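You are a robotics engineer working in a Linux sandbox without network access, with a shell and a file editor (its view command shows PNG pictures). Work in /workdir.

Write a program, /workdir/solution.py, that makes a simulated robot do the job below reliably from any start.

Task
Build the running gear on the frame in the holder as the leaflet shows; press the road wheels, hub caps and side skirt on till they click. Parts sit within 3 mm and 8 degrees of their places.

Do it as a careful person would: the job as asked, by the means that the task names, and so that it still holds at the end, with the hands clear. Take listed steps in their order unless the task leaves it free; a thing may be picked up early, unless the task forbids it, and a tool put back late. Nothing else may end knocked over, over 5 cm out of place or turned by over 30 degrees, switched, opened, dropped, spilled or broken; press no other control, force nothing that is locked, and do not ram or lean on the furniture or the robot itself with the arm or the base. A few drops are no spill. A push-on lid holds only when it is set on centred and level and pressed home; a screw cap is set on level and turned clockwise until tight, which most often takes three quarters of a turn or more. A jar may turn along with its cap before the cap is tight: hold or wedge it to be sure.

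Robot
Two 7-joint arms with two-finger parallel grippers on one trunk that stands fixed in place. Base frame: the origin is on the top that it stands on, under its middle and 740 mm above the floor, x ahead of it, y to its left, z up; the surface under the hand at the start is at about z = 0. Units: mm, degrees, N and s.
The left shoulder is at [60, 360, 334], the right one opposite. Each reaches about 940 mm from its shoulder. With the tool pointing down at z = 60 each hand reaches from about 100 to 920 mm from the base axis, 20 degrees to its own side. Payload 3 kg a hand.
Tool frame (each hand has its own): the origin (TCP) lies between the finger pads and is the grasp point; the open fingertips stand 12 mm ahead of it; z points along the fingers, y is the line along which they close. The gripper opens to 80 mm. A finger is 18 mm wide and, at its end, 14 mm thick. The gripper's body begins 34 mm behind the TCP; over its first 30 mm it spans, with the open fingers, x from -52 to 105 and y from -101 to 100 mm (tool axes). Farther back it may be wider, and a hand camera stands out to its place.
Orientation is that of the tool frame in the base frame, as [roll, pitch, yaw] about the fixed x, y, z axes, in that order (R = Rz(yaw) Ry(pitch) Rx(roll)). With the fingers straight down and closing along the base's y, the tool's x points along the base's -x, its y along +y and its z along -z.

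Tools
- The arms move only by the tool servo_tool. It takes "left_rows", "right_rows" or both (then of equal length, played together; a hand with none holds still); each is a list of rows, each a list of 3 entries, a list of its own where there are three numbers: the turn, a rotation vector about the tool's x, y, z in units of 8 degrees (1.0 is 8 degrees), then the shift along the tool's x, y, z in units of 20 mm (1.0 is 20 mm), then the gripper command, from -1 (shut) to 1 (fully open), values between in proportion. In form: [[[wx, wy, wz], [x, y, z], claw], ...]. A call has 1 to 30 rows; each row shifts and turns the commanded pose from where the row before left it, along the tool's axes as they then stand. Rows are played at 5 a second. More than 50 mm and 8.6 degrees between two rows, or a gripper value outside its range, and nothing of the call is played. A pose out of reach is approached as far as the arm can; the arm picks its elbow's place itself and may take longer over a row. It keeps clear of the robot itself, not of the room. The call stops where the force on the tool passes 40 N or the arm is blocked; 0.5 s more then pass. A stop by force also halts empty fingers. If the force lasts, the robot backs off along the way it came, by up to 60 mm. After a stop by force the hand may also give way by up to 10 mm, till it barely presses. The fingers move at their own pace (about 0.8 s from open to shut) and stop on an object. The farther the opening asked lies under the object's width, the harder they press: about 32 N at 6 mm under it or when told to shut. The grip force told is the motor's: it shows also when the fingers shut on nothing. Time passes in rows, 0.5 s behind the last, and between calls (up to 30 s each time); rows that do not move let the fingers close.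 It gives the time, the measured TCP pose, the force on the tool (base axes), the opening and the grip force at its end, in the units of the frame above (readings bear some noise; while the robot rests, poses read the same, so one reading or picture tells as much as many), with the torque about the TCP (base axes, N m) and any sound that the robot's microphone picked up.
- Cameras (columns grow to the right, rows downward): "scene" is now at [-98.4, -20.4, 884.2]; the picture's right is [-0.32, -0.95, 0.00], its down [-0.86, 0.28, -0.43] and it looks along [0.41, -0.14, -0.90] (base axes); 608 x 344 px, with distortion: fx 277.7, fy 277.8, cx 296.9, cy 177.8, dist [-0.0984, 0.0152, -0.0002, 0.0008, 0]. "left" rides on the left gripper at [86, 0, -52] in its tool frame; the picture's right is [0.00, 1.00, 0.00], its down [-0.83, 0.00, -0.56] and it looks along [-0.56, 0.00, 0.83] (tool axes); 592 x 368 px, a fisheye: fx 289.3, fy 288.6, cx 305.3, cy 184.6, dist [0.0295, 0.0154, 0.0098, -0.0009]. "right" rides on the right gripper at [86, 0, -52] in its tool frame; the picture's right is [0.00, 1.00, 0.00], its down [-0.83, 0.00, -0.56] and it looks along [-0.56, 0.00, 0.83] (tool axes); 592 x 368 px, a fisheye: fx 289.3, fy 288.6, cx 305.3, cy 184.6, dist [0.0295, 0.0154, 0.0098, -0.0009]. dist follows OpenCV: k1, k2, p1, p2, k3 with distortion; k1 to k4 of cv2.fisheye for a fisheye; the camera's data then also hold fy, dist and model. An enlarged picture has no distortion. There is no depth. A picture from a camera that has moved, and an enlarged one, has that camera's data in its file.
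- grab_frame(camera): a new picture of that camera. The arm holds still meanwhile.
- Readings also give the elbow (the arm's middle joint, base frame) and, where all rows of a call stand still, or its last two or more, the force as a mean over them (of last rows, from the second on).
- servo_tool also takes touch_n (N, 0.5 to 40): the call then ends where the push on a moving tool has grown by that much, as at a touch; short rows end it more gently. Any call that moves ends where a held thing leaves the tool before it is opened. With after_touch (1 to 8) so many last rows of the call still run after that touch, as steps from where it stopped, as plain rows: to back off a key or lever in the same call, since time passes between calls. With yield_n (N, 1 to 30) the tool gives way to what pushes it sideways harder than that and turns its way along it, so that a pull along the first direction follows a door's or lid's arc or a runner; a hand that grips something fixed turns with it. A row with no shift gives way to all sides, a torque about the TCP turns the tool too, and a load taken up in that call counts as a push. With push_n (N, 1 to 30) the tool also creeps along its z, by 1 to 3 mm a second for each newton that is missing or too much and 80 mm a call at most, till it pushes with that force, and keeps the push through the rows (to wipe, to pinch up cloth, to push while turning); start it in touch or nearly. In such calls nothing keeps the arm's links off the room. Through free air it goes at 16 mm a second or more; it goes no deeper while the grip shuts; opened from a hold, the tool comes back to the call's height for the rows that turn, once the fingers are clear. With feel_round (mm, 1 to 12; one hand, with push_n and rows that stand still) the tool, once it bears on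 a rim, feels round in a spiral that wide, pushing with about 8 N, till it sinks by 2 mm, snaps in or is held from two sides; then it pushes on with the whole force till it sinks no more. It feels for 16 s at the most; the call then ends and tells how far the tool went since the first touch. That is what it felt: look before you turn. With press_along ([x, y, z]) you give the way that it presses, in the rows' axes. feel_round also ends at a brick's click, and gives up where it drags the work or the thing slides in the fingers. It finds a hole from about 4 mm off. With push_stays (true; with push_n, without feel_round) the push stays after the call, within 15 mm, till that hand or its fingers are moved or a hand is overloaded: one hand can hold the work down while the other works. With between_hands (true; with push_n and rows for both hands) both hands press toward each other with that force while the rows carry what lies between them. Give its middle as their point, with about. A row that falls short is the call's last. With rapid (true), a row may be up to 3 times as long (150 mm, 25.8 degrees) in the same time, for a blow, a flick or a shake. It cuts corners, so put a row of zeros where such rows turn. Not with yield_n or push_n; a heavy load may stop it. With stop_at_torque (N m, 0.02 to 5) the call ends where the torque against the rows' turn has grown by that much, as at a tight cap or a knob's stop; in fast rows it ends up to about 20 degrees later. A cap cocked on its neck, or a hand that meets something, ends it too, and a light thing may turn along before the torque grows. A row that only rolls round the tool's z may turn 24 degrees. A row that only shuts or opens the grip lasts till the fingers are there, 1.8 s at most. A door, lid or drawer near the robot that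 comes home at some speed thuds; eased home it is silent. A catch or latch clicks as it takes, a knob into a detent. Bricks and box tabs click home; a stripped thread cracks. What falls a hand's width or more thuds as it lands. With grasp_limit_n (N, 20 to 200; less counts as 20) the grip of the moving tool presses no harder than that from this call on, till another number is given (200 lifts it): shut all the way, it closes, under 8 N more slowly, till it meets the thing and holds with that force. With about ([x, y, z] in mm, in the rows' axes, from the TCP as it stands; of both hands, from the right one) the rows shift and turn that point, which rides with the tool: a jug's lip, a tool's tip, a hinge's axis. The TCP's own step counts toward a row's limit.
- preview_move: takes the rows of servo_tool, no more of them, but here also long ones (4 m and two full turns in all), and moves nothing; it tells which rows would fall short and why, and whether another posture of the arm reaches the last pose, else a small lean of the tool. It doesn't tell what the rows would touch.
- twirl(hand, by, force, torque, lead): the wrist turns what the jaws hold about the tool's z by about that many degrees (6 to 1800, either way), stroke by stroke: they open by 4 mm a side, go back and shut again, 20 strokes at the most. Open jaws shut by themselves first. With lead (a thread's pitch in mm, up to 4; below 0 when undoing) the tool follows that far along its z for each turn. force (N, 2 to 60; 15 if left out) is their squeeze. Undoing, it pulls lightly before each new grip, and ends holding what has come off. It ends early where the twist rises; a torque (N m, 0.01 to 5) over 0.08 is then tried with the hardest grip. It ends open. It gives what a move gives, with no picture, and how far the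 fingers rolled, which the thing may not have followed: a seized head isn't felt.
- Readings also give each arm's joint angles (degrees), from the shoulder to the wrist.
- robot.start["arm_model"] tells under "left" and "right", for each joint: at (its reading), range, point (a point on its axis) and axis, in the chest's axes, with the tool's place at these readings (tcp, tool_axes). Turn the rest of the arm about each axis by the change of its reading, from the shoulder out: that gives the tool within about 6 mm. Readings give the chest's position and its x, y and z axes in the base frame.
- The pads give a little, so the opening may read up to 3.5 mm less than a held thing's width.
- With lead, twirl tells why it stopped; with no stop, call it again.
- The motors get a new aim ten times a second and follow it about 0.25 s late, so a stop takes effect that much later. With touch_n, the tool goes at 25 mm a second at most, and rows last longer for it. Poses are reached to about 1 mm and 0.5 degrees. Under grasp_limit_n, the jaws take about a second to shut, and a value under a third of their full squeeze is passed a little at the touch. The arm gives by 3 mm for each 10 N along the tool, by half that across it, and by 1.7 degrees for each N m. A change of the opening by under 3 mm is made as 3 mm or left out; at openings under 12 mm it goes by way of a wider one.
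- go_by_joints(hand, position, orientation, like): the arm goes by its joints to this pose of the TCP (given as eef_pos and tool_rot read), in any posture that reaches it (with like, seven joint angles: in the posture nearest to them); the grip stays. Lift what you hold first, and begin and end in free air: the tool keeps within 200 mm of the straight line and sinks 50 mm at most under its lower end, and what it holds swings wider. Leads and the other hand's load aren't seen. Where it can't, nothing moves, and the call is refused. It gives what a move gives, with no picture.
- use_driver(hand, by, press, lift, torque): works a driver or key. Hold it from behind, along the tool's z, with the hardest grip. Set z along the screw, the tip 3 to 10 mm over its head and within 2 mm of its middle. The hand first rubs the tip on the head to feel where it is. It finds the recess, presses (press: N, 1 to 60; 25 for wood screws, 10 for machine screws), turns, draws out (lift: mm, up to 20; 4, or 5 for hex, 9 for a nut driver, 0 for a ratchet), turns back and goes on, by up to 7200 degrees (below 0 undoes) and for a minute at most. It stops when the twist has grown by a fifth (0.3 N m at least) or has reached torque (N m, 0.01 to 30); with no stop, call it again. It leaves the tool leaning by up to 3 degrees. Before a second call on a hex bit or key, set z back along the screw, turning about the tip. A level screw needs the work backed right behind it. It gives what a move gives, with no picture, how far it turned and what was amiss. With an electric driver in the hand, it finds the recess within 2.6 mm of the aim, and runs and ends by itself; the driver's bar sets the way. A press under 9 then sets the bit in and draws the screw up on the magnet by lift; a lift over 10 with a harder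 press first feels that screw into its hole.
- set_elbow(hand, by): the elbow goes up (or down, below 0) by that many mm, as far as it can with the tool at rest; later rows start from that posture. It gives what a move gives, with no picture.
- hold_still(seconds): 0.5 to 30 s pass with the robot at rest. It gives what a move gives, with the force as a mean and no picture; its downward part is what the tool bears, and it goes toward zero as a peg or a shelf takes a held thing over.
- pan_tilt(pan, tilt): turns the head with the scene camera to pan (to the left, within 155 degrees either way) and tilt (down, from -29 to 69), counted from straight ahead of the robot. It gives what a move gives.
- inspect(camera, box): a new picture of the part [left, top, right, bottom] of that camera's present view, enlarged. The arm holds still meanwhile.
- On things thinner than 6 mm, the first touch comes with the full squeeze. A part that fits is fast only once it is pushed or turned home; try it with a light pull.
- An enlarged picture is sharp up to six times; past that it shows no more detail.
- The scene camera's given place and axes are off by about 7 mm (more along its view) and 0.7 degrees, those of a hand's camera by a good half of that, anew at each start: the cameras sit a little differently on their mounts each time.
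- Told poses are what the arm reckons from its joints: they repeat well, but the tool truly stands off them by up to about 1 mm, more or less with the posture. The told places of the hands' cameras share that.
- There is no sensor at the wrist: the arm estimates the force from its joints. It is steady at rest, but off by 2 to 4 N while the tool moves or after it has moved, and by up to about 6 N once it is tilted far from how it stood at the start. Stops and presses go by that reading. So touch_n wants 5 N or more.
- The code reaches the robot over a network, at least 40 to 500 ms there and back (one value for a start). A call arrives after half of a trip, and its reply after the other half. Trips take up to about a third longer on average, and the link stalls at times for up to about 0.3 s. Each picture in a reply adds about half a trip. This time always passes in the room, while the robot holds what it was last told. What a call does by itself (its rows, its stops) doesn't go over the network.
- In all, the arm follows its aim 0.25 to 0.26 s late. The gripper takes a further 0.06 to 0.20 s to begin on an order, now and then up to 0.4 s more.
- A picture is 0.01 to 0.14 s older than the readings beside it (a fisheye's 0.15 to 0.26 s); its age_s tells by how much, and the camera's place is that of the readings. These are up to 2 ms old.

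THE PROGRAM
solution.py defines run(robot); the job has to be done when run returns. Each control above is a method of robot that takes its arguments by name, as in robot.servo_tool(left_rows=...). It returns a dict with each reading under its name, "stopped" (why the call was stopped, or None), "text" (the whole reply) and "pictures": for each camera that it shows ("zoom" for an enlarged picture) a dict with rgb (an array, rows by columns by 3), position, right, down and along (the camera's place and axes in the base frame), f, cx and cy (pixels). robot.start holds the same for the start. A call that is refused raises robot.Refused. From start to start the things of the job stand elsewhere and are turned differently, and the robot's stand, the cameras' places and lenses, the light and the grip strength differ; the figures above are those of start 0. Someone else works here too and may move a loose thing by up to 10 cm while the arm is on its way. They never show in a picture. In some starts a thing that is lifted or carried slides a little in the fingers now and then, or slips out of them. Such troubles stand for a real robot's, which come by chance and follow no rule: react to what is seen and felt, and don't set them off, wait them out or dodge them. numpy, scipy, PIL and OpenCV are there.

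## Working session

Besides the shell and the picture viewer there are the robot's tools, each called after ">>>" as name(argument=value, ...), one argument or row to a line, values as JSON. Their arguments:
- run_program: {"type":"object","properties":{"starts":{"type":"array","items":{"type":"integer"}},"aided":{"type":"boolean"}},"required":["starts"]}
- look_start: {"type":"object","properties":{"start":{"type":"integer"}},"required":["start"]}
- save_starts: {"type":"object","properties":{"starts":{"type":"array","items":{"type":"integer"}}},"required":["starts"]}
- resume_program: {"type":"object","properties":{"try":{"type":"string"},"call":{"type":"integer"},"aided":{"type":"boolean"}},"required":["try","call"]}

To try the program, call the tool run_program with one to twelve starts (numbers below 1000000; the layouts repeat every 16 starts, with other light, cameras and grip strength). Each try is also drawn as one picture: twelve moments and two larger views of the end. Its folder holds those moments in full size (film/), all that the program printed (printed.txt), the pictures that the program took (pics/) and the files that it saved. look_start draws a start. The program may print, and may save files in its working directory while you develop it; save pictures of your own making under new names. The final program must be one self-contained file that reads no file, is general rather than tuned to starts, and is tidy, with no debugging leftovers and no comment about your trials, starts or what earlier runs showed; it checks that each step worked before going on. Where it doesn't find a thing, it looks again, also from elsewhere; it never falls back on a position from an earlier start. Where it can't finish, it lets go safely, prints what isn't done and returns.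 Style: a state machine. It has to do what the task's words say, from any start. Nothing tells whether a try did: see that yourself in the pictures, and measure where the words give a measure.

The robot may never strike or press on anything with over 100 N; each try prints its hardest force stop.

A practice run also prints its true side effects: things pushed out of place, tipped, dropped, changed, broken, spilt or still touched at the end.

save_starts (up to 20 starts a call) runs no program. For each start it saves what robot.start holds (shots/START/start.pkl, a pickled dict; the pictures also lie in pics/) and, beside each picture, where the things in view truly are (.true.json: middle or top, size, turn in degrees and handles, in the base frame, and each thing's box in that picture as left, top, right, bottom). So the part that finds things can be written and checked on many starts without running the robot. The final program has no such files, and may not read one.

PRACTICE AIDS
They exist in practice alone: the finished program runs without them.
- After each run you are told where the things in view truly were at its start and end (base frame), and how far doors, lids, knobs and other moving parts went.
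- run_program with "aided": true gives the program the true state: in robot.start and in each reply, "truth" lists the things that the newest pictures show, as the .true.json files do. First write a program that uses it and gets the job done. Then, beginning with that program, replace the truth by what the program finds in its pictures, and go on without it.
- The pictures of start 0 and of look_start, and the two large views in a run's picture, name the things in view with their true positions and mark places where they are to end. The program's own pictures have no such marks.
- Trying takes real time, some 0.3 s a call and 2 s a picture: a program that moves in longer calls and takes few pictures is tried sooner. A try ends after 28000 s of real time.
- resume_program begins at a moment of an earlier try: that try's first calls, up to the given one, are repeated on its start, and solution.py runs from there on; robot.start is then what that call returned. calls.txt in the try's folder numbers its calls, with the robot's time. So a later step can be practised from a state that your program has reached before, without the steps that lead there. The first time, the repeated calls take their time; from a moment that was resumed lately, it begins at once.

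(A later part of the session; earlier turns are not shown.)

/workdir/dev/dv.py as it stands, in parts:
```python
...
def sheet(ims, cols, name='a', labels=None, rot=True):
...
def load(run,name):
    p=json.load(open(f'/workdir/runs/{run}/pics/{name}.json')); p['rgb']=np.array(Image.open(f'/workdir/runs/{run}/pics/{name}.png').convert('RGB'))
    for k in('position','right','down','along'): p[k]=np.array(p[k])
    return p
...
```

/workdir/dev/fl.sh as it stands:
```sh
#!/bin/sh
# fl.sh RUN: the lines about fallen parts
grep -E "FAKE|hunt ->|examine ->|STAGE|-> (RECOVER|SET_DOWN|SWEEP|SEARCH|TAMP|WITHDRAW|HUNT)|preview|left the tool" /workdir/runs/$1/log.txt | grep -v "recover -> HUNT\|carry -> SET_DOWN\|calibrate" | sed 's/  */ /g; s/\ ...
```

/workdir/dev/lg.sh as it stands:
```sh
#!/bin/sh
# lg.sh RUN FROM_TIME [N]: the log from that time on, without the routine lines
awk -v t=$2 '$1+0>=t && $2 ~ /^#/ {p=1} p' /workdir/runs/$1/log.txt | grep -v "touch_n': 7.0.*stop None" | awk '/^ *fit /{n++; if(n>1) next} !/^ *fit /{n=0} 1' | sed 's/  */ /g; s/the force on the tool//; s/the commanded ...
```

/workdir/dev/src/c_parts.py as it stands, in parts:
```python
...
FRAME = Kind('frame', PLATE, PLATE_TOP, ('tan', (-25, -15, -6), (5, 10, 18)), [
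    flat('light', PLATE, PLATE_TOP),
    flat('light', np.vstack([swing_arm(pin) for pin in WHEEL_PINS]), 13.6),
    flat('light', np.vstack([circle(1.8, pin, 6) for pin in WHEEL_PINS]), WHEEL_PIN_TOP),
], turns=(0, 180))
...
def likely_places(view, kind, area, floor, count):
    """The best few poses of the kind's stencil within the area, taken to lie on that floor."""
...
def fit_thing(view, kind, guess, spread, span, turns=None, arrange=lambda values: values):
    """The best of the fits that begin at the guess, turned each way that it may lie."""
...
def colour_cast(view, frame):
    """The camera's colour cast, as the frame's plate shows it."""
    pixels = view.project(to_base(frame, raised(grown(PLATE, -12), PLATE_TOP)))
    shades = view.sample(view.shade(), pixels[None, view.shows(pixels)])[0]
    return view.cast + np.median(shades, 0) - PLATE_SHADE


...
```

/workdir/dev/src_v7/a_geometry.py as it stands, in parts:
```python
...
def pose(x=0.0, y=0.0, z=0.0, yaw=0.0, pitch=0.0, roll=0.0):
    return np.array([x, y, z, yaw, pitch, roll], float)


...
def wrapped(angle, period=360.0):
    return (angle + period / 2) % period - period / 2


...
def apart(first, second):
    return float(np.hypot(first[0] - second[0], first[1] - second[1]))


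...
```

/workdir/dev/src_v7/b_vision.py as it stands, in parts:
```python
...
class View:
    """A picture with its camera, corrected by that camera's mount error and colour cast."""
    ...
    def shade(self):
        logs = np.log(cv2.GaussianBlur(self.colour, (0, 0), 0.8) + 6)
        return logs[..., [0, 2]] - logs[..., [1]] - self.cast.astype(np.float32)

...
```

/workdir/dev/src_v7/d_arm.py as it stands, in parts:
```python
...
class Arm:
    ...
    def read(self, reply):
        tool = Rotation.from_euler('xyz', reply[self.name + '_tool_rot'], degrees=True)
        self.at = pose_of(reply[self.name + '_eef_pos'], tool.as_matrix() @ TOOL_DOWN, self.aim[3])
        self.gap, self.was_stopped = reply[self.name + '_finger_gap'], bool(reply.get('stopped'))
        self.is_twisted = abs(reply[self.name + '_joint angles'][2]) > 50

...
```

>>> run_program(
  starts=[8016,8018,8020,8024,8025,8026,8028,8029,8030,8031],
  aided=true,
)

```text
start 8016: the program ran to its end; ended at 976 s after 556 calls; force stops 0; side effects: none; picture: runs/055_start8016/film.png
truly, at the start (base frame, mm): smooth idler middle [336.0, 248.0, 14.0], turned -92.0 degrees; toothed sprocket middle [428.0, -461.0, 14.0], turned -76.0 degrees; moulded track middle [244.0, -63.0, 11.0], turned 88.0 degrees; big road wheel middle [213.0, 180.0, 14.0], turned -92.0 degrees; big road wheel middle [293.0, 177.0, 14.0], turned -92.0 degrees; big road wheel middle [373.0, 175.0, 14.0], turned -92.0 degrees; big road wheel middle [294.0, -419.0, 14.0], turned -76.0 degrees; big road wheel middle [372.0, -400.0, 14.0], turned -76.0 degrees; big road wheel middle [450.0, -381.0, 14.0], turned -76.0 degrees; hub cap middle [256.0, 251.0, 11.0], turned -92.0 degrees; hub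 cap middle [350.0, -480.0, 11.0], turned -76.0 degrees; side skirt middle [487.0, -78.0, 6.0], turned -83.0 degrees; leaflet middle [643.0, -85.0, 133.0], turned -89.0 degrees; track side frame middle [380.0, -110.0, 25.0], turned -90.0 degrees; blue kitting tray middle [294.0, 213.0, 7.0], turned -92.0 degrees
truly, at the end (base frame, mm): smooth idler middle [382.0, 29.0, 23.0], turned -92.0 degrees; toothed sprocket middle [382.0, -249.0, 23.0], turned -31.0 degrees; moulded track middle [375.0, -110.0, 23.0], turned -90.0 degrees; big road wheel middle [369.0, -170.0, 23.0], turned -92.0 degrees; big road wheel middle [369.0, -50.0, 23.0], turned -93.0 degrees; big road wheel middle [369.0, -90.0, 23.0], turned -92.0 degrees; big road wheel middle [369.0, -210.0, 23.0], turned -18.0 degrees; big road wheel middle [369.0, -10.0, 23.0], turned -59.0 degrees; big road wheel middle [369.0, -130.0, 23.0], turned -76.0 degrees; hub cap middle [381.0, -249.0, 37.0], turned -139.0 degrees; hub cap middle [381.0, 29.0, 37.0], turned -76.0 degrees; side skirt middle [400.0, -110.0, 38.0], turned -90.0 degrees; blue kitting tray middle [381.0, -435.0, 7.0], turned -76.0 degrees
The running gear is complete.

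start 8018: the program ran to its end; ended at 799 s after 471 calls; force stops 0; side effects: none; picture: runs/055_start8018/film.png
truly, at the start (base frame, mm): smooth idler middle [398.0, 272.0, 14.0], turned -112.0 degrees; toothed sprocket middle [515.0, -436.0, 14.0], turned -87.0 degrees; moulded track middle [132.0, -104.0, 9.0], turned -97.0 degrees; big road wheel middle [259.0, 250.0, 14.0], turned -112.0 degrees; big road wheel middle [334.0, 220.0, 14.0], turned -112.0 degrees; big road wheel middle [408.0, 191.0, 14.0], turned -112.0 degrees; big road wheel middle [391.0, -370.0, 14.0], turned -87.0 degrees; big road wheel middle [471.0, -366.0, 14.0], turned -87.0 degrees; big road wheel middle [551.0, -362.0, 14.0], turned -87.0 degrees; hub cap middle [323.0, 302.0, 11.0], turned -112.0 degrees; hub cap middle [435.0, -440.0, 11.0], turned -87.0 degrees; side skirt middle [465.0, -63.0, 6.0], turned -82.0 degrees; leaflet middle [648.0, -59.0, 133.0], turned -92.0 degrees; track side frame middle [380.0, -60.0, 25.0], turned -90.0 degrees; blue kitting tray middle [347.0, 254.0, 7.0], turned -112.0 degrees; blue kitting tray middle [473.0, -402.0, 7.0], turned -87.0 degrees
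truly, at the end (base frame, mm): smooth idler middle [380.0, 78.0, 23.0], turned -118.0 degrees; toothed sprocket middle [381.0, -199.0, 23.0], turned -125.0 degrees; moulded track middle [374.0, -61.0, 23.0], turned -90.0 degrees; big road wheel middle [369.0, -160.0, 23.0], turned -118.0 degrees; big road wheel middle [369.0, -40.0, 23.0], turned -111.0 degrees; big road wheel middle [369.0, 0.0, 23.0], turned -111.0 degrees; big road wheel middle [369.0, 40.0, 23.0], turned -79.0 degrees; big road wheel middle [369.0, -80.0, 23.0], turned -87.0 degrees; big road wheel middle [369.0, -120.0, 23.0], turned -87.0 degrees; hub cap middle [381.0, -199.0, 37.0], turned -104.0 degrees; hub cap middle [381.0, 79.0, 37.0], turned -85.0 degrees; side skirt middle [400.0, -60.0, 38.0], turned -90.0 degrees
The running gear is complete.

start 8020: the program ran to its end; ended at 918 s after 523 calls; force stops 0; side effects: none; picture: runs/055_start8020/film.png
truly, at the start (base frame, mm): smooth idler middle [317.0, 344.0, 14.0], turned -70.0 degrees; toothed sprocket middle [482.0, -399.0, 14.0], turned -96.0 degrees; moulded track middle [199.0, -12.0, 10.0], turned 113.0 degrees; big road wheel middle [230.0, 235.0, 14.0], turned -70.0 degrees; big road wheel middle [305.0, 263.0, 14.0], turned -70.0 degrees; big road wheel middle [380.0, 291.0, 14.0], turned -70.0 degrees; big road wheel middle [370.0, -316.0, 14.0], turned -96.0 degrees; big road wheel middle [450.0, -324.0, 14.0], turned -96.0 degrees; big road wheel middle [529.0, -332.0, 14.0], turned -96.0 degrees; hub cap middle [242.0, 316.0, 11.0], turned -70.0 degrees; hub cap middle [403.0, -391.0, 11.0], turned -96.0 degrees; side skirt middle [497.0, 62.0, 6.0], turned -95.0 degrees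; leaflet middle [648.0, -10.0, 133.0], turned -90.0 degrees; track side frame middle [380.0, -10.0, 25.0], turned -90.0 degrees; blue kitting tray middle [292.0, 297.0, 7.0], turned -70.0 degrees; red tape gun middle [158.0, 704.0, 29.0], turned 10.0 degrees
truly, at the end (base frame, mm): smooth idler middle [382.0, 129.0, 23.0], turned -61.0 degrees; toothed sprocket middle [382.0, -148.0, 23.0], turned -105.0 degrees; moulded track middle [375.0, -10.0, 23.0], turned -90.0 degrees; big road wheel middle [369.0, 90.0, 23.0], turned -58.0 degrees; big road wheel middle [369.0, -70.0, 23.0], turned -84.0 degrees; big road wheel middle [369.0, 10.0, 23.0], turned -77.0 degrees; big road wheel middle [369.0, -110.0, 23.0], turned -31.0 degrees; big road wheel middle [369.0, 50.0, 23.0], turned -97.0 degrees; big road wheel middle [369.0, -30.0, 23.0], turned -96.0 degrees; hub cap middle [381.0, -149.0, 37.0], turned -134.0 degrees; hub cap middle [381.0, 129.0, 37.0], turned -98.0 degrees; side skirt middle [400.0, -10.0, 38.0], turned -90.0 degrees; blue kitting tray middle [446.0, -359.0, 7.0], turned -96.0 degrees
The running gear is complete.

start 8024: the program ran to its end; ended at 937 s after 419 calls; force stops 0; side effects: none; picture: runs/055_start8024/film.png
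truly, at the start (base frame, mm): smooth idler middle [340.0, 373.0, 14.0], turned -83.0 degrees; toothed sprocket middle [324.0, -377.0, 14.0], turned -101.0 degrees; moulded track middle [233.0, 3.0, 11.0], turned -92.0 degrees; big road wheel middle [229.0, 287.0, 14.0], turned -83.0 degrees; big road wheel middle [309.0, 297.0, 14.0], turned -83.0 degrees; big road wheel middle [388.0, 307.0, 14.0], turned -83.0 degrees; big road wheel middle [221.0, -283.0, 14.0], turned -101.0 degrees; big road wheel middle [299.0, -298.0, 14.0], turned -101.0 degrees; big road wheel middle [378.0, -314.0, 14.0], turned -101.0 degrees; hub cap middle [260.0, 364.0, 11.0], turned -83.0 degrees; side skirt middle [478.0, 73.0, 6.0], turned -94.0 degrees; leaflet middle [642.0, -16.0, 133.0], turned -92.0 degrees; blue kitting tray middle [304.0, 333.0, 7.0], turned -83.0 degrees; track side frame middle [380.0, -10.0, 25.0], turned -90.0 degrees; red tape gun middle [158.0, 704.0, 29.0], turned 10.0 degrees
truly, at the end (base frame, mm): smooth idler middle [340.0, 373.0, 14.0], turned -83.0 degrees; toothed sprocket middle [401.0, -119.0, 28.0], turned 88.0 degrees; moulded track middle [233.0, 3.0, 11.0], turned -92.0 degrees; big road wheel middle [369.0, -110.0, 23.0], turned -128.0 degrees; big road wheel middle [369.0, 90.0, 23.0], turned -67.0 degrees; big road wheel middle [369.0, 10.0, 23.0], turned -82.0 degrees; big road wheel middle [369.0, -70.0, 23.0], turned -72.0 degrees; big road wheel middle [369.0, -30.0, 23.0], turned -102.0 degrees; big road wheel middle [369.0, 50.0, 23.0], turned -103.0 degrees; hub cap middle [246.0, -361.0, 11.0], turned -101.0 degrees; side skirt middle [478.0, 73.0, 6.0], turned -94.0 degrees
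Not done: sprocket, idler, front hub cap, rear hub cap, track, side skirt

start 8025: the program ran to its end; ended at 651 s after 309 calls; force stops 0; side effects: none; picture: runs/055_start8025/film.png
truly, at the start (base frame, mm): smooth idler middle [356.0, 362.0, 14.0], turned -69.0 degrees; toothed sprocket middle [408.0, -406.0, 14.0], turned -92.0 degrees; moulded track middle [230.0, -55.0, 11.0], turned -92.0 degrees; big road wheel middle [271.0, 251.0, 14.0], turned -69.0 degrees; big road wheel middle [346.0, 280.0, 14.0], turned -69.0 degrees; big road wheel middle [420.0, 309.0, 14.0], turned -69.0 degrees; big road wheel middle [291.0, -330.0, 14.0], turned -92.0 degrees; big road wheel middle [371.0, -333.0, 14.0], turned -92.0 degrees; big road wheel middle [451.0, -335.0, 14.0], turned -92.0 degrees; hub cap middle [282.0, 332.0, 11.0], turned -69.0 degrees; hub cap middle [328.0, -403.0, 11.0], turned -92.0 degrees; side skirt middle [495.0, 37.0, 6.0], turned 88.0 degrees; leaflet middle [650.0, -41.0, 133.0], turned -90.0 degrees; blue kitting tray middle [332.0, 313.0, 7.0], turned -69.0 degrees; track side frame middle [380.0, -10.0, 25.0], turned -90.0 degrees; red tape gun middle [158.0, 704.0, 29.0], turned 10.0 degrees
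truly, at the end (base frame, mm): smooth idler middle [356.0, 362.0, 14.0], turned -69.0 degrees; toothed sprocket middle [381.0, -148.0, 23.0], turned -107.0 degrees; moulded track middle [230.0, -55.0, 11.0], turned -92.0 degrees; big road wheel middle [369.0, -70.0, 23.0], turned -70.0 degrees; big road wheel middle [369.0, 90.0, 23.0], turned -55.0 degrees; big road wheel middle [369.0, 50.0, 23.0], turned -73.0 degrees; big road wheel middle [369.0, -110.0, 23.0], turned -108.0 degrees; big road wheel middle [369.0, 10.0, 23.0], turned -92.0 degrees; big road wheel middle [369.0, -30.0, 23.0], turned -93.0 degrees; hub cap middle [328.0, -403.0, 11.0], turned -92.0 degrees; side skirt middle [495.0, 37.0, 6.0], turned 88.0 degrees; blue kitting tray middle [370.0, -369.0, 7.0], turned -92.0 degrees
Not done: sprocket, idler, front hub cap, rear hub cap, track, side skirt

start 8026: the program ran to its end; ended at 1019 s after 568 calls; force stops 0; side effects: none; picture: runs/055_start8026/film.png
truly, at the start (base frame, mm): smooth idler middle [437.0, 356.0, 14.0], turned -100.0 degrees; toothed sprocket middle [315.0, -369.0, 14.0], turned -93.0 degrees; moulded track middle [120.0, 72.0, 9.0], turned 85.0 degrees; big road wheel middle [306.0, 307.0, 14.0], turned -100.0 degrees; big road wheel middle [385.0, 292.0, 14.0], turned -100.0 degrees; big road wheel middle [463.0, 278.0, 14.0], turned -100.0 degrees; big road wheel middle [199.0, -290.0, 14.0], turned -93.0 degrees; big road wheel middle [279.0, -295.0, 14.0], turned -93.0 degrees; big road wheel middle [359.0, -299.0, 14.0], turned -93.0 degrees; hub cap middle [358.0, 370.0, 11.0], turned -100.0 degrees; hub cap middle [235.0, -364.0, 11.0], turned -93.0 degrees; side skirt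 middle [427.0, -96.0, 6.0], turned 104.0 degrees; leaflet middle [597.0, -30.0, 133.0], turned -92.0 degrees; blue kitting tray middle [391.0, 327.0, 7.0], turned -100.0 degrees; track side frame middle [330.0, -10.0, 25.0], turned -90.0 degrees
truly, at the end (base frame, mm): smooth idler middle [331.0, 128.0, 23.0], turned -101.0 degrees; toothed sprocket middle [331.0, -149.0, 23.0], turned -135.0 degrees; moulded track middle [324.0, -9.0, 23.0], turned -90.0 degrees; big road wheel middle [319.0, -70.0, 23.0], turned -43.0 degrees; big road wheel middle [319.0, 50.0, 23.0], turned -102.0 degrees; big road wheel middle [319.0, 90.0, 23.0], turned -87.0 degrees; big road wheel middle [319.0, -110.0, 23.0], turned -63.0 degrees; big road wheel middle [319.0, -30.0, 23.0], turned -93.0 degrees; big road wheel middle [319.0, 10.0, 23.0], turned -94.0 degrees; hub cap middle [331.0, 129.0, 37.0], turned -106.0 degrees; hub cap middle [331.0, -149.0, 37.0], turned -34.0 degrees; side skirt middle [350.0, -10.0, 38.0], turned -90.0 degrees; blue kitting tray middle [391.0, 328.0, 7.0], turned -101.0 degrees
The running gear is complete.

start 8028: the program ran to its end; ended at 806 s after 462 calls; force stops 0; side effects: none; picture: runs/055_start8028/film.png
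truly, at the start (base frame, mm): smooth idler middle [401.0, 451.0, 14.0], turned -94.0 degrees; toothed sprocket middle [395.0, -309.0, 14.0], turned -105.0 degrees; moulded track middle [266.0, 112.0, 11.0], turned -90.0 degrees; big road wheel middle [276.0, 388.0, 14.0], turned -94.0 degrees; big road wheel middle [356.0, 382.0, 14.0], turned -94.0 degrees; big road wheel middle [435.0, 377.0, 14.0], turned -94.0 degrees; big road wheel middle [297.0, -209.0, 14.0], turned -105.0 degrees; big road wheel middle [375.0, -229.0, 14.0], turned -105.0 degrees; big road wheel middle [452.0, -249.0, 14.0], turned -105.0 degrees; hub cap middle [321.0, 457.0, 11.0], turned -94.0 degrees; hub cap middle [318.0, -288.0, 11.0], turned -105.0 degrees; side skirt middle [502.0, 18.0, 6.0], turned -85.0 degrees; leaflet middle [649.0, 82.0, 133.0], turned -89.0 degrees; track side frame middle [380.0, 90.0, 25.0], turned -90.0 degrees; blue kitting tray middle [358.0, 418.0, 7.0], turned -94.0 degrees; red tape gun middle [158.0, 804.0, 29.0], turned 10.0 degrees
truly, at the end (base frame, mm): smooth idler middle [381.0, 229.0, 23.0], turned -146.0 degrees; toothed sprocket middle [381.0, -49.0, 23.0], turned 68.0 degrees; moulded track middle [375.0, 91.0, 23.0], turned -90.0 degrees; big road wheel middle [369.0, -10.0, 23.0], turned -110.0 degrees; big road wheel middle [369.0, 150.0, 23.0], turned -94.0 degrees; big road wheel middle [369.0, 110.0, 23.0], turned -76.0 degrees; big road wheel middle [369.0, 30.0, 23.0], turned -104.0 degrees; big road wheel middle [369.0, 190.0, 23.0], turned -89.0 degrees; big road wheel middle [369.0, 70.0, 23.0], turned -105.0 degrees; hub cap middle [381.0, 229.0, 37.0], turned -98.0 degrees; hub cap middle [381.0, -49.0, 37.0], turned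 -97.0 degrees; side skirt middle [400.0, 90.0, 38.0], turned -90.0 degrees; blue kitting tray middle [358.0, 418.0, 7.0], turned -94.0 degrees
The running gear is complete.

start 8029: the program ran to its end; ended at 900 s after 468 calls; force stops 0; side effects: none; picture: runs/055_start8029/film.png
truly, at the start (base frame, mm): smooth idler middle [538.0, 411.0, 14.0], turned -97.0 degrees; toothed sprocket middle [335.0, -321.0, 14.0], turned -91.0 degrees; moulded track middle [202.0, -10.0, 10.0], turned 112.0 degrees; big road wheel middle [411.0, 353.0, 14.0], turned -97.0 degrees; big road wheel middle [490.0, 344.0, 14.0], turned -97.0 degrees; big road wheel middle [570.0, 335.0, 14.0], turned -97.0 degrees; big road wheel middle [216.0, -247.0, 14.0], turned -91.0 degrees; big road wheel middle [296.0, -248.0, 14.0], turned -91.0 degrees; big road wheel middle [376.0, -249.0, 14.0], turned -91.0 degrees; hub cap middle [459.0, 420.0, 11.0], turned -97.0 degrees; hub cap middle [255.0, -319.0, 11.0], turned -91.0 degrees; side skirt middle [487.0, 88.0, 6.0], turned 96.0 degrees; leaflet middle [648.0, 40.0, 133.0], turned -90.0 degrees; blue kitting tray middle [494.0, 380.0, 7.0], turned -97.0 degrees; track side frame middle [380.0, 40.0, 25.0], turned -90.0 degrees
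truly, at the end (base frame, mm): smooth idler middle [381.0, 179.0, 23.0], turned -97.0 degrees; toothed sprocket middle [381.0, -99.0, 23.0], turned -120.0 degrees; moulded track middle [202.0, -10.0, 10.0], turned 112.0 degrees; big road wheel middle [369.0, 100.0, 23.0], turned -97.0 degrees; big road wheel middle [369.0, 140.0, 23.0], turned -82.0 degrees; big road wheel middle [369.0, 20.0, 23.0], turned -98.0 degrees; big road wheel middle [369.0, -60.0, 23.0], turned -92.0 degrees; big road wheel middle [369.0, -20.0, 23.0], turned -91.0 degrees; big road wheel middle [369.0, 60.0, 23.0], turned -91.0 degrees; side skirt middle [487.0, 88.0, 6.0], turned 96.0 degrees
Not done: rear hub cap, track, side skirt

start 8030: the program crashed; ended at 20 s after 23 calls; force stops 0; side effects: none; picture: runs/055_start8030/film.png
truly, at the start (base frame, mm): smooth idler middle [372.0, 355.0, 14.0], turned -97.0 degrees; toothed sprocket middle [325.0, -342.0, 14.0], turned -83.0 degrees; moulded track middle [202.0, 44.0, 10.0], turned -63.0 degrees; big road wheel middle [245.0, 298.0, 14.0], turned -97.0 degrees; big road wheel middle [324.0, 288.0, 14.0], turned -97.0 degrees; big road wheel middle [404.0, 279.0, 14.0], turned -97.0 degrees; big road wheel middle [198.0, -285.0, 14.0], turned -83.0 degrees; big road wheel middle [277.0, -275.0, 14.0], turned -83.0 degrees; big road wheel middle [356.0, -266.0, 14.0], turned -83.0 degrees; hub cap middle [293.0, 365.0, 11.0], turned -97.0 degrees; side skirt middle [481.0, 11.0, 6.0], turned -98.0 degrees; leaflet middle [647.0, 53.0, 133.0], turned -91.0 degrees; track side frame middle [380.0, -10.0, 25.0], turned -90.0 degrees; blue kitting tray middle [328.0, 324.0, 7.0], turned -97.0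 degrees; red tape gun middle [158.0, 704.0, 29.0], turned 10.0 degrees
truly, at the end (base frame, mm): smooth idler middle [372.0, 355.0, 14.0], turned -97.0 degrees; toothed sprocket middle [325.0, -342.0, 14.0], turned -83.0 degrees; moulded track middle [202.0, 44.0, 10.0], turned -63.0 degrees; big road wheel middle [245.0, 298.0, 14.0], turned -97.0 degrees; big road wheel middle [324.0, 288.0, 14.0], turned -97.0 degrees; big road wheel middle [404.0, 279.0, 14.0], turned -97.0 degrees; big road wheel middle [198.0, -285.0, 14.0], turned -83.0 degrees; big road wheel middle [277.0, -275.0, 14.0], turned -83.0 degrees; big road wheel middle [356.0, -266.0, 14.0], turned -83.0 degrees; hub cap middle [293.0, 365.0, 11.0], turned -97.0 degrees; hub cap middle [246.0, -352.0, 11.0], turned -83.0 degrees; side skirt middle [481.0, 11.0, 6.0], turned -98.0 degrees
Not done: road wheel 3, road wheel 2, road wheel 1, road wheel 4, road wheel 5, road wheel 6, sprocket, idler, front hub cap, rear hub cap, track, side skirt
Traceback (most recent call last):
  File "solution.py", line 1922, in run
    finally: _pk.dump({a.name: (a.frame, a.mount, a.cast) for a in job.arms} | {'scene': (job.table.frame, job.head_mount, job.head_cast)}, open('cal.pkl', 'wb'))
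                                                                                          ^^^^^^^^^^^^^^^
AttributeError: 'NoneType' object has no attribute 'frame'

start 8031: the program ran to its end; ended at 1119 s after 626 calls; force stops 0; side effects: none; picture: runs/055_start8031/film.png
truly, at the start (base frame, mm): smooth idler middle [388.0, 439.0, 14.0], turned -88.0 degrees; toothed sprocket middle [313.0, -337.0, 14.0], turned -92.0 degrees; moulded track middle [211.0, 15.0, 10.0], turned -63.0 degrees; big road wheel middle [271.0, 362.0, 14.0], turned -88.0 degrees; big road wheel middle [351.0, 365.0, 14.0], turned -88.0 degrees; big road wheel middle [431.0, 369.0, 14.0], turned -88.0 degrees; big road wheel middle [195.0, -261.0, 14.0], turned -92.0 degrees; big road wheel middle [275.0, -264.0, 14.0], turned -92.0 degrees; big road wheel middle [355.0, -266.0, 14.0], turned -92.0 degrees; hub cap middle [308.0, 435.0, 11.0], turned -88.0 degrees; side skirt middle [503.0, 11.0, 6.0], turned -93.0 degrees; leaflet middle [645.0, 36.0, 133.0], turned -91.0 degrees; track side frame middle [380.0, 40.0, 25.0], turned -90.0 degrees; blue kitting tray middle [349.0, 401.0, 7.0], turned -88.0 degrees
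truly, at the end (base frame, mm): smooth idler middle [381.0, 178.0, 23.0], turned -88.0 degrees; toothed sprocket middle [381.0, -100.0, 23.0], turned -15.0 degrees; moulded track middle [374.0, 39.0, 23.0], turned -90.0 degrees; big road wheel middle [369.0, -21.0, 23.0], turned -87.0 degrees; big road wheel middle [369.0, 139.0, 23.0], turned -71.0 degrees; big road wheel middle [369.0, 99.0, 23.0], turned -112.0 degrees; big road wheel middle [369.0, -61.0, 23.0], turned -92.0 degrees; big road wheel middle [369.0, 19.0, 23.0], turned -92.0 degrees; big road wheel middle [369.0, 59.0, 23.0], turned -115.0 degrees; hub cap middle [381.0, 178.0, 37.0], turned -47.0 degrees; hub cap middle [381.0, -100.0, 37.0], turned -33.0 degrees; side skirt middle [400.0, 39.0, 38.0], turned -90.0 degrees; blue kitting tray middle [349.0, 401.0, 7.0], turned -88.0 degrees
The running gear is complete.
```

```bash
cd /workdir; cat runs/055_start8030/log.txt; ls runs/055_start8030/pics; for s in 8024 8025 8029; do echo == $s; sh dev/fl.sh 055_start$s 170 | head -32; done
```

```text
   9.2 #0-9 survey -> SURVEY 
  13.6 #9-16 survey -> SURVEY 
  18.3 #16-23 survey -> SURVEY 
  18.3 #23-23 withdraw -> END 
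000_left.json
000_left.png
000_right.json
000_right.png
000_scene.json
000_scene.png
007_scene.json
007_scene.png
008_zoom.json
008_zoom.png
009_zoom.json
009_zoom.png
010_zoom.json
010_zoom.png
014_scene.json
014_scene.png
015_zoom.json
015_zoom.png
016_zoom.json
016_zoom.png
017_zoom.json
017_zoom.png
021_scene.json
021_scene.png
022_zoom.json
022_zoom.png
023_zoom.json
023_zoom.png
024_zoom.json
024_zoom.png
== 8024
 FAKE tumble sprocket from [380 -143 75 -90 0 0 ]
 361 #199-204 hunt -> EXAMINE [398 -116 13 0 ] [356 86 13 0 ] [356 -107 13 0 ] [325 -376 6 -20.4]
 FAKE truth [401 -119 20] yaw 178 tilt 90
 374 #204-211 examine -> EXAMINE 
 FAKE truth [401 -119 20] yaw 178 tilt 90
 399 #211-220 examine -> EXAMINE 
 FAKE truth [401 -119 20] yaw 178 tilt 90
 422 #220-229 examine -> EXAMINE 
 FAKE truth [401 -119 20] yaw 178 tilt 90
 447 #229-238 examine -> EXAMINE 
 447 #238-238 examine -> SEARCH 
 458 #238-243 search -> SWEEP idle[338 373 6 ] hub [259 364 6 ] hub [245 -362 6 ] trac[232 2 2 -1.9] side[477 72 2 -3.8]
 536 #243-269 sweep -> HUNT hub [244 -362 5.9]
 543 #269-274 hunt -> EXAMINE [398 -116 13 0 ] [356 -107 13 0 ] [356 87 13 0 ] [325 -376 6 -20.4]
 FAKE truth [401 -119 20] yaw 178 tilt 90
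 555 #274-281 examine -> EXAMINE 
 FAKE truth [401 -119 20] yaw 178 tilt 90
 573 #281-288 examine -> EXAMINE 
 FAKE truth [401 -119 20] yaw 178 tilt 90
 597 #288-297 examine -> EXAMINE 
 FAKE truth [401 -119 20] yaw 178 tilt 90
 620 #297-306 examine -> EXAMINE 
 620 #306-306 examine -> SEARCH 
 634 #306-311 search -> SWEEP idle[338 373 6 ] hub [259 364 6 ] hub [245 -362 6 ] trac[233 2 2 -2 ] side[477 72 2 -3.8]
 720 #311-337 sweep -> HUNT hub [245 -361 5.9]
 727 #337-342 hunt -> EXAMINE [398 -116 13 0 ] [356 87 13 0 ] [356 -107 13 0 ] [325 -376 6 -20.4]
 FAKE truth [401 -119 20] yaw 178 tilt 90
 740 #342-349 examine -> EXAMINE 
 FAKE truth [401 -119 20] yaw 178 tilt 90
 762 #349-358 examine -> EXAMINE 
 FAKE truth [401 -119 20] yaw 178 tilt 90
 784 #358-367 examine -> CHOOSE sprocket [371 -109 21 24 0 0 ] tilt 47
== 8025
 FAKE tumble sprocket from [380 -142 75 90 0 0 ]
 379 #199-204 hunt -> EXAMINE [380 -148 13 0 ] [356 90 13 0 ] [358 -105 13 0 ] [408 -407 6 -11.2]
 FAKE truth [381 -148 15] yaw -17 tilt 0
 393 #204-211 examine -> CHOOSE sprocket [380 -149 15 0 -0 0 ] tilt 0
 393 #211-211 choose -> TAMP sprocket SEAT right part [408 -407 6 -11.2] start [408 -407 20 93 0 0 ] open 44 room 23 end [381 -148 29 90 0 0 ] tilt 0>0
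 414 #211-218 tamp -> RECOVER at [380 -149 85 90 0 0.1] gap 44 tw 0
 422 #220-225 hunt -> EXAMINE [380 -148 13 0 ] [356 90 13 0 ] [358 -105 13 0 ] [408 -407 6 -11.2]
 FAKE truth [381 -148 15] yaw -17 tilt 0
 436 #225-232 examine -> CHOOSE sprocket [380 -149 15 0 -0 0 ] tilt 0
 436 #232-232 choose -> TAMP sprocket SEAT right part [408 -407 6 -11.2] start [408 -407 20 93 0 0 ] open 44 room 23 end [381 -148 29 90 0 0 ] tilt 0>0
 456 #232-239 tamp -> RECOVER at [381 -150 84 90 0 0.1] gap 44 tw 0
 464 #241-246 hunt -> EXAMINE [380 -148 13 0 ] [358 -105 13 0 ] [356 90 13 0 ] [408 -407 6 -11.2]
 FAKE truth [381 -148 15] yaw -17 tilt 0
 478 #246-253 examine -> CHOOSE sprocket [380 -149 15 0 0 0 ] tilt 0
 490 #253-255 choose -> SEARCH sprocket SEAT right part [408 -407 6 -11.2] start [408 -407 20 93 0 0 ] open 44 room 23 end [381 -148 29 90 0 0 ] tilt 0>0
 496 #260-260 choose -> SEARCH sprocket SEAT right part [408 -407 6 -11.2] start [408 -407 20 93 0 0 ] open 44 room 23 end [381 -148 29 90 0 0 ] tilt 0>0
 496 #263-263 choose -> SEARCH sprocket SEAT right part [408 -407 6 -11.2] start [408 -407 20 93 0 0 ] open 44 room 23 end [381 -148 29 90 0 0 ] tilt 0>0
 496 #263-266 search -> HUNT spro[380 -149 15.8] idle[355 362 6 ] hub [281 332 6 ] hub [328 -403 6 ] trac[230 -54 2 -1.7] side[495 37 2 178.2]
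 496 #266-269 hunt -> EXAMINE [358 -105 13 0 ] [356 88 13 0 ] [356 50 13 0 ] [408 -407 6 -11.2]
 FAKE truth [381 -148 15] yaw -17 tilt 0
 552 #269-276 examine -> EXAMINE sprocket [380 -149 15 0 0 0 ] tilt 0
 FAKE truth [381 -148 15] yaw -17 tilt 0
 577 #276-285 examine -> EXAMINE sprocket [380 -149 15 0 0 0 ] tilt 0
 FAKE truth [381 -148 15] yaw -17 tilt 0
 597 #285-292 examine -> EXAMINE sprocket [380 -149 15 0 0 0 ] tilt 0
 FAKE truth [381 -148 15] yaw -17 tilt 0
 622 #292-301 examine -> EXAMINE sprocket [380 -149 15 0 0 0 ] tilt 0
 622 #301-301 examine -> SEARCH sprocket [380 -149 15 0 0 0 ] tilt 0
 634 #306-306 choose -> SEARCH sprocket SEAT right part [408 -407 6 -11.2] start [408 -407 20 93 0 0 ] open 44 room 23 end [381 -148 29 90 0 0 ] tilt 0>0
 634 #309-309 choose -> SEARCH sprocket SEAT right part [408 -407 6 -11.2] start [408 -407 20 93 0 0 ] open 44 room 23 end [381 -148 29 90 0 0 ] tilt 0>0
== 8029
 FAKE tumble sprocket from [353 -204 75 -90 0 0 ]
 344 #195-200 hunt -> EXAMINE [530 -156 2 0 ] [358 -58 13 0 ] [356 137 13 0 ] [335 -319 6 -10.4]
 FAKE truth [541 -156 7] yaw -90 tilt 90
 358 #200-207 examine -> CHOOSE sprocket [540 -157 7 89 -0 0 ] tilt -96
 358 #207-208 choose -> APPROACH sprocket STAGE right part [540 -157 7 89.2] start [531 -159 22 194 48 -0 ] open 44 room 7 end [551 -239 27 45 -32 0 ] tilt -96>76
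 400 #218-224 set_down -> HUNT at [549 -238 74 44 -32 0.2] gap 35 tw 0
 406 #224-229 hunt -> EXAMINE [548 -242 2 0 ] [358 135 13 0 ] [358 -58 13 0 ] [560 -230 16 -47.7]
 FAKE truth [549 -240 6] yaw -46 tilt 90
 420 #229-236 examine -> CHOOSE sprocket [548 -241 6 134 -0 0 ] tilt 90
 420 #236-237 choose -> APPROACH sprocket STAGE right part [548 -241 6 134.2] start [548 -241 15 104 0 0 ] open 44 room 7 end [554 -235 18 45 -32 -0 ] tilt 90>63
 463 #248-254 set_down -> HUNT at [555 -236 74 45 -31 0.1] gap 35 tw 0
 469 #254-259 hunt -> EXAMINE [559 -228 2 0 ] [358 -58 13 0 ] [358 135 13 0 ] [557 -232 11 -280.8]
 FAKE truth [561 -228 6] yaw 253 tilt 90
 483 #259-266 examine -> CHOOSE sprocket [560 -229 6 73 -0 0 ] tilt 88
 483 #266-267 choose -> APPROACH sprocket STAGE right part [560 -229 6 73.2] start [560 -229 20 73 0 0 ] open 44 room 5 end [552 -237 23 45 -32 0 ] tilt 88>56
 514 #273-279 set_down -> HUNT at [552 -238 74 45 -31 -0 ] gap 36 tw 0
 520 #279-284 hunt -> EXAMINE [547 -246 2 0 ] [358 -58 13 0 ] [358 135 13 0 ] [557 -232 11 45 ]
 FAKE truth [549 -247 1] yaw 254 tilt 176
 534 #284-291 examine -> CHOOSE sprocket [546 -249 1 29 -0 0 ] tilt -168
 534 #291-292 choose -> APPROACH sprocket STAGE right part [546 -249 1 29.2] start [546 -253 15 89 -20 0 ] open 44 room 21 end [552 -333 23 135 48 0 ] tilt -168>105
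 570 #298-304 set_down -> HUNT at [552 -332 74 134 48 0.1] gap 36 tw 0
 577 #304-309 hunt -> EXAMINE [548 -332 2 0 ] [358 -58 13 0 ] [358 135 13 0 ] [560 -340 14 57.2]
 FAKE truth [550 -330 6] yaw -47 tilt 90
 591 #309-316 examine -> CHOOSE sprocket [548 -331 7 132 -0 0 ] tilt -90
 591 #316-317 choose -> APPROACH sprocket STAGE right part [548 -331 7 132.2] start [550 -333 16 132 -12 0 ] open 44 room 29 end [554 -335 18 135 48 0 ] tilt -90>30
 625 #324-330 set_down -> HUNT at [554 -335 75 134 48 -0.2] gap 36 tw 0
 632 #330-335 hunt -> EXAMINE [553 -335 2 0 ] [358 -58 13 0 ] [358 135 13 0 ] [559 -340 12 135 ]
 FAKE truth [557 -336 0] yaw -30 tilt 0
 646 #335-342 examine -> CHOOSE sprocket [556 -337 0 0 0 0 ] tilt 0
 FAKE tumble hub cap from [382 169 75 -90 0 0 ]
 752 #404-409 hunt -> EXAMINE [392 147 13 0 ] [458 419 5 0 ]
 FAKE truth [391 148 15.5] yaw -58 tilt 90
```

```bash
cd /workdir; cat > dev/t44.py <<'E'
exec(open('/workdir/dev/dv.py').read())
run='055_start8030'
ims=[]
for n in ('007','014','021'):
    p=load(run,n+'_scene'); v=View(p)
    pl=likely_places(v,FRAME,(150,700,-500,500),0,3); print(n,pl)
    for k,place in enumerate(pl):
        z=load(run,f'{int(n)+1+k:03d}_zoom'); vz=View(z)
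        f,s,iv=fit_thing(vz,FRAME,place,(30,30,15,5,0,0),12); print('   ',f,round(s,2),round(iv,2))
    ims.append(p['rgb'])
ims.append(load(run,'008_zoom')['rgb'])
sheet(ims,2,rot=False)
E
python3 dev/t44.py; sh dev/fl.sh 055_start8029 170 | tail -12; sh dev/lg.sh 055_start8025 393 14
```

```text
007 [array([684., 319.,   0., -84.,   0.,   0.]), array([ 558., -329.,    0.,    0.,    0.,    0.]), array([ 408., -476.,    0.,  -90.,    0.,    0.])]
    [683.82 310.99  -4.73 -84.15   0.     0.  ] 0.06 1.0
    [ 556.87 -316.68   -0.73  180.2     0.      0.  ] 0.18 1.0
    [ 407.46 -477.53    0.11  -90.08    0.      0.  ] 0.17 1.0
014 [array([ 687., -218.,    0.,   84.,    0.,    0.]), array([687., 316.,   0., -84.,   0.,   0.]), array([ 561., -329.,    0.,    0.,    0.,    0.])]
    [ 686.34 -205.93   -3.41  261.85    0.      0.  ] 0.07 1.0
    [685.07 308.2   -6.42  97.78   0.     0.  ] 0.06 1.0
    [ 559.92 -318.3    -0.73    0.18    0.      0.  ] 0.17 1.0
021 [array([ 684., -212.,    0.,   87.,    0.,    0.]), array([ 555., -326.,    0.,    0.,    0.,    0.]), array([684., 319.,   0., -84.,   0.,   0.])]
    [ 691.1  -201.25  -13.91   88.83    0.      0.  ] 0.09 1.0
    [ 554.25 -319.43   -0.38    0.01    0.      0.  ] 0.17 1.0
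    [682.61 313.52  -5.    96.7    0.     0.  ] 0.06 1.0
 FAKE truth [391 148 15.5] yaw -58 tilt 90
 766 #409-416 examine -> CHOOSE hub cap [391 148 16 119 0 0 ] tilt 85
 805 #439-439 choose -> SEARCH rear hub cap SEAT left part [255 -318 5 0 ] start [255 -318 20 -120 0 0 ] open 31 room 8 end [380 178 46 -90 0 0 ] tilt 0>0
 814 #444-444 choose -> SEARCH rear hub cap SEAT left part [255 -318 5 0 ] start [255 -318 20 -120 0 0 ] open 31 room 8 end [380 178 46 -90 0 0 ] tilt 0>0
 814 #447-447 choose -> SEARCH rear hub cap SEAT left part [255 -318 5 0 ] start [255 -318 20 -120 0 0 ] open 31 room 8 end [380 178 46 -90 0 0 ] tilt 0>0
 814 #447-450 search -> HUNT hub [391 148 16.6] trac[202 -10 2 202.7] side[486 87 2 185.8]
 814 #450-453 hunt -> EXAMINE [255 -318 5 0 ]
 FAKE truth [381 179 31.5] yaw 29 tilt 0
 878 #453-460 examine -> EXAMINE hub cap [391 148 16 119 0 0 ] tilt 85
 878 #460-460 examine -> SEARCH hub cap [391 148 16 119 0 0 ] tilt 85
 888 #465-465 choose -> SEARCH rear hub cap SEAT left part [255 -318 5 0 ] start [255 -318 20 -120 0 0 ] open 31 room 8 end [380 178 46 -90 0 0 ] tilt 0>0
 888 #468-468 choose -> SEARCH rear hub cap SEAT left part [255 -318 5 0 ] start [255 -318 20 -120 0 0 ] open 31 room 8 end [380 178 46 -90 0 0 ] tilt 0>0
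 393.9 #204-211 examine -> CHOOSE sprocket [ 380.3 -149. 15.4 0. -0. 0. ] tilt 0
 393.9 #211-211 choose -> TAMP sprocket SEAT right part [ 408.3 -407.5 6.1 -11.2] start [ 408.3 -407.5 20.6 93.8 0. 0. ] open 44 room 23.9 end [ 381.2 -148.7 29.5 90. 0. 0. ] tilt 0>0
 #214 {'touch_n': 7.0} pos [ 381. -150. 50.3] F [ 0. -0.5 -0.1] gap 0.0 heard None stop row 7 (right hand):  changed by as much as was asked; 
 #215 {'push_n': 8} pos [ 381.1 -149.9 50.3] F [-1.7 -1.5 6.9] gap 0.0 heard None stop None
 414.7 #211-218 tamp -> RECOVER at [ 380.9 -149.8 85. 90. 0. 0.1] gap 44.2 tw 0
 417.5 #218-220 recover -> HUNT 
 422.4 #220-225 hunt -> EXAMINE [ 380.4 -148.2 13. 0. ] [356.7 90.2 13. 0. ] [ 358.2 -105.3 13. 0. ] [ 408.3 -407.5 6.1 -11.2]
 FAKE truth [ 381. -148. 15.] yaw -17.0 tilt 0
 436.6 #225-232 examine -> CHOOSE sprocket [ 380.6 -149.3 15.5 0. -0. 0. ] tilt 0
 436.6 #232-232 choose -> TAMP sprocket SEAT right part [ 408.3 -407.5 6.1 -11.2] start [ 408.3 -407.5 20.6 93.8 0. 0. ] open 44 room 23.9 end [ 381.2 -148.7 29.5 90. 0. 0. ] tilt 0>0
 #235 {'touch_n': 7.0} pos [ 381.2 -149.9 50.4] F [ 0.4 -0.4 -1.7] gap 0.0 heard None stop row 7 (right hand):  changed by as much as was asked; 
 #236 {'push_n': 8} pos [ 381.3 -149.9 50.4] F [-1.3 -1.4 5.3] gap 0.0 heard None stop None
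 456.7 #232-239 tamp -> RECOVER at [ 381.1 -150.1 84.4 90. 0. 0.1] gap 44.2 tw 0
 459.5 #239-241 recover -> HUNT 
```

View /workdir/pics/a.png

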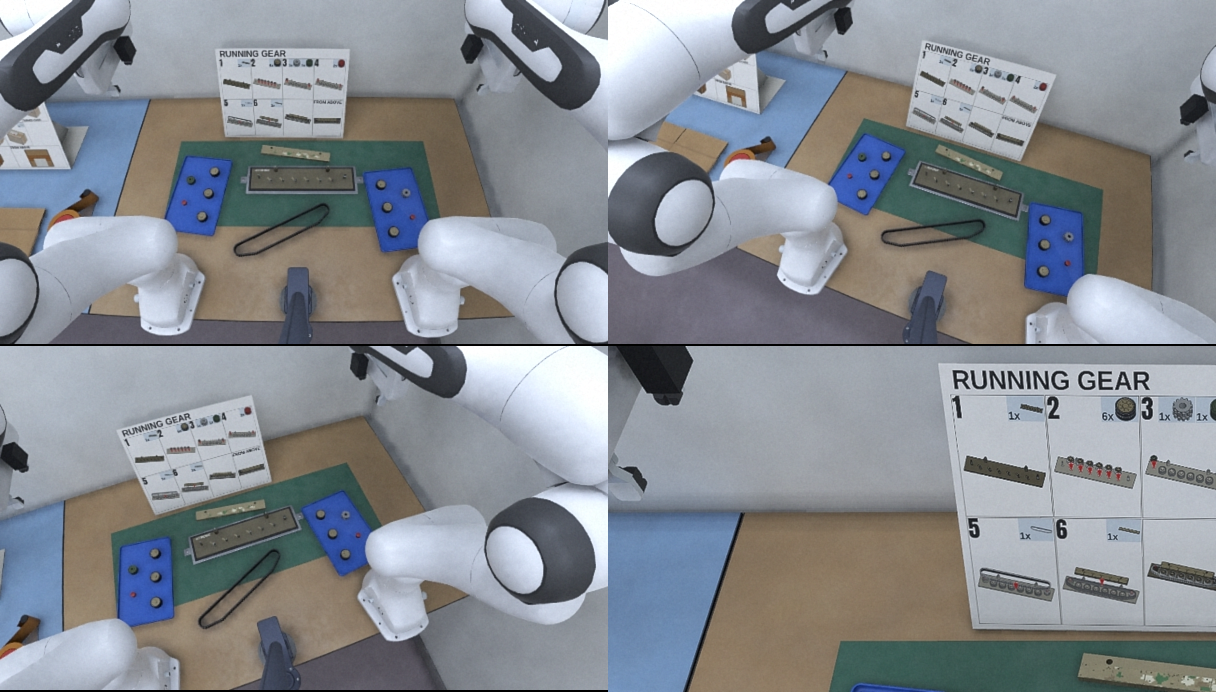

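```bash
cd /workdir; nproc; cat > dev/t45.py <<'E'
exec(open('/workdir/dev/dv.py').read())
import re
from multiprocessing import Pool
YF={0:-110,2:-60,7:40,13:40,15:40,12:90}
def items():
    seen={}
    for f in sorted(glob.glob('/workdir/runs/0[3-9]*/pics/00[6-9]_scene.png')):
        run=f.split('/')[3]; s=int(run.split('start')[1]); seen[s]=(run,os.path.basename(f)[:-4],s)
    return list(seen.values())
def true(s): return pose(330 if s%16==10 else 380,YF.get(s%16,-10))
def one(it):
    run,n,s=it; p=load(run,n); v=View(p); t=true(s)
    f,sup,_=fit_thing(v,FRAME,t,(30,30,15,5,0,0),20,[0])
    c=colour_cast(v,f)
    lum=v.colour.mean(-1); sh=v.shade(); m=(lum>np.percentile(lum,75))&(v.colour.max(-1)<250)
    w=np.median(sh[m],0)
    def rank(cast):
        pl=likely_places(View(p,cast=cast),FRAME,(150,700,-500,500),0,8)
        return next((i for i,q in enumerate(pl) if apart(q,t)<35 and abs(wrapped(q[3],180))<8),9)
    return s,c,w,sup,rank(np.zeros(2)),rank(c)
if __name__=='__main__':
    R=Pool(4).map(one,items()); pickle.dump(R,open('/tmp/casts.pkl','wb'))
    C=np.array([r[1] for r in R]); W=np.array([r[2] for r in R])
    print(len(R),'cast',C.mean(0),C.std(0),C.min(0),C.max(0)); print('white',W.mean(0),W.std(0)); D=W-C; print('white-cast',D.mean(0),D.std(0),D.min(0),D.max(0))
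    print(Counter(r[4] for r in R),Counter(r[5] for r in R))
    for r in R:
        if r[4]: print(r)
E
time python3 dev/t45.py
```

```text
2
120 cast [ 0.02 -0.05] [0.03 0.04] [-0.09 -0.13] [0.1  0.05]
white [ 0.01 -0.02] [0.03 0.03]
white-cast [-0.01  0.04] [0.01 0.01] [-0.02 -0.01] [0.1  0.06]
Counter({0: 118, 1: 1, 4: 1}) Counter({0: 120})
(48, array([-0.04,  0.03]), array([-0.05,  0.06], dtype=float32), np.float32(0.78335315), 1, 0)
(8030, array([-0.04,  0.05]), array([-0.04,  0.07], dtype=float32), np.float32(0.771442), 4, 0)
real	1m29.776s
user	2m45.909s
sys	0m6.267s
```

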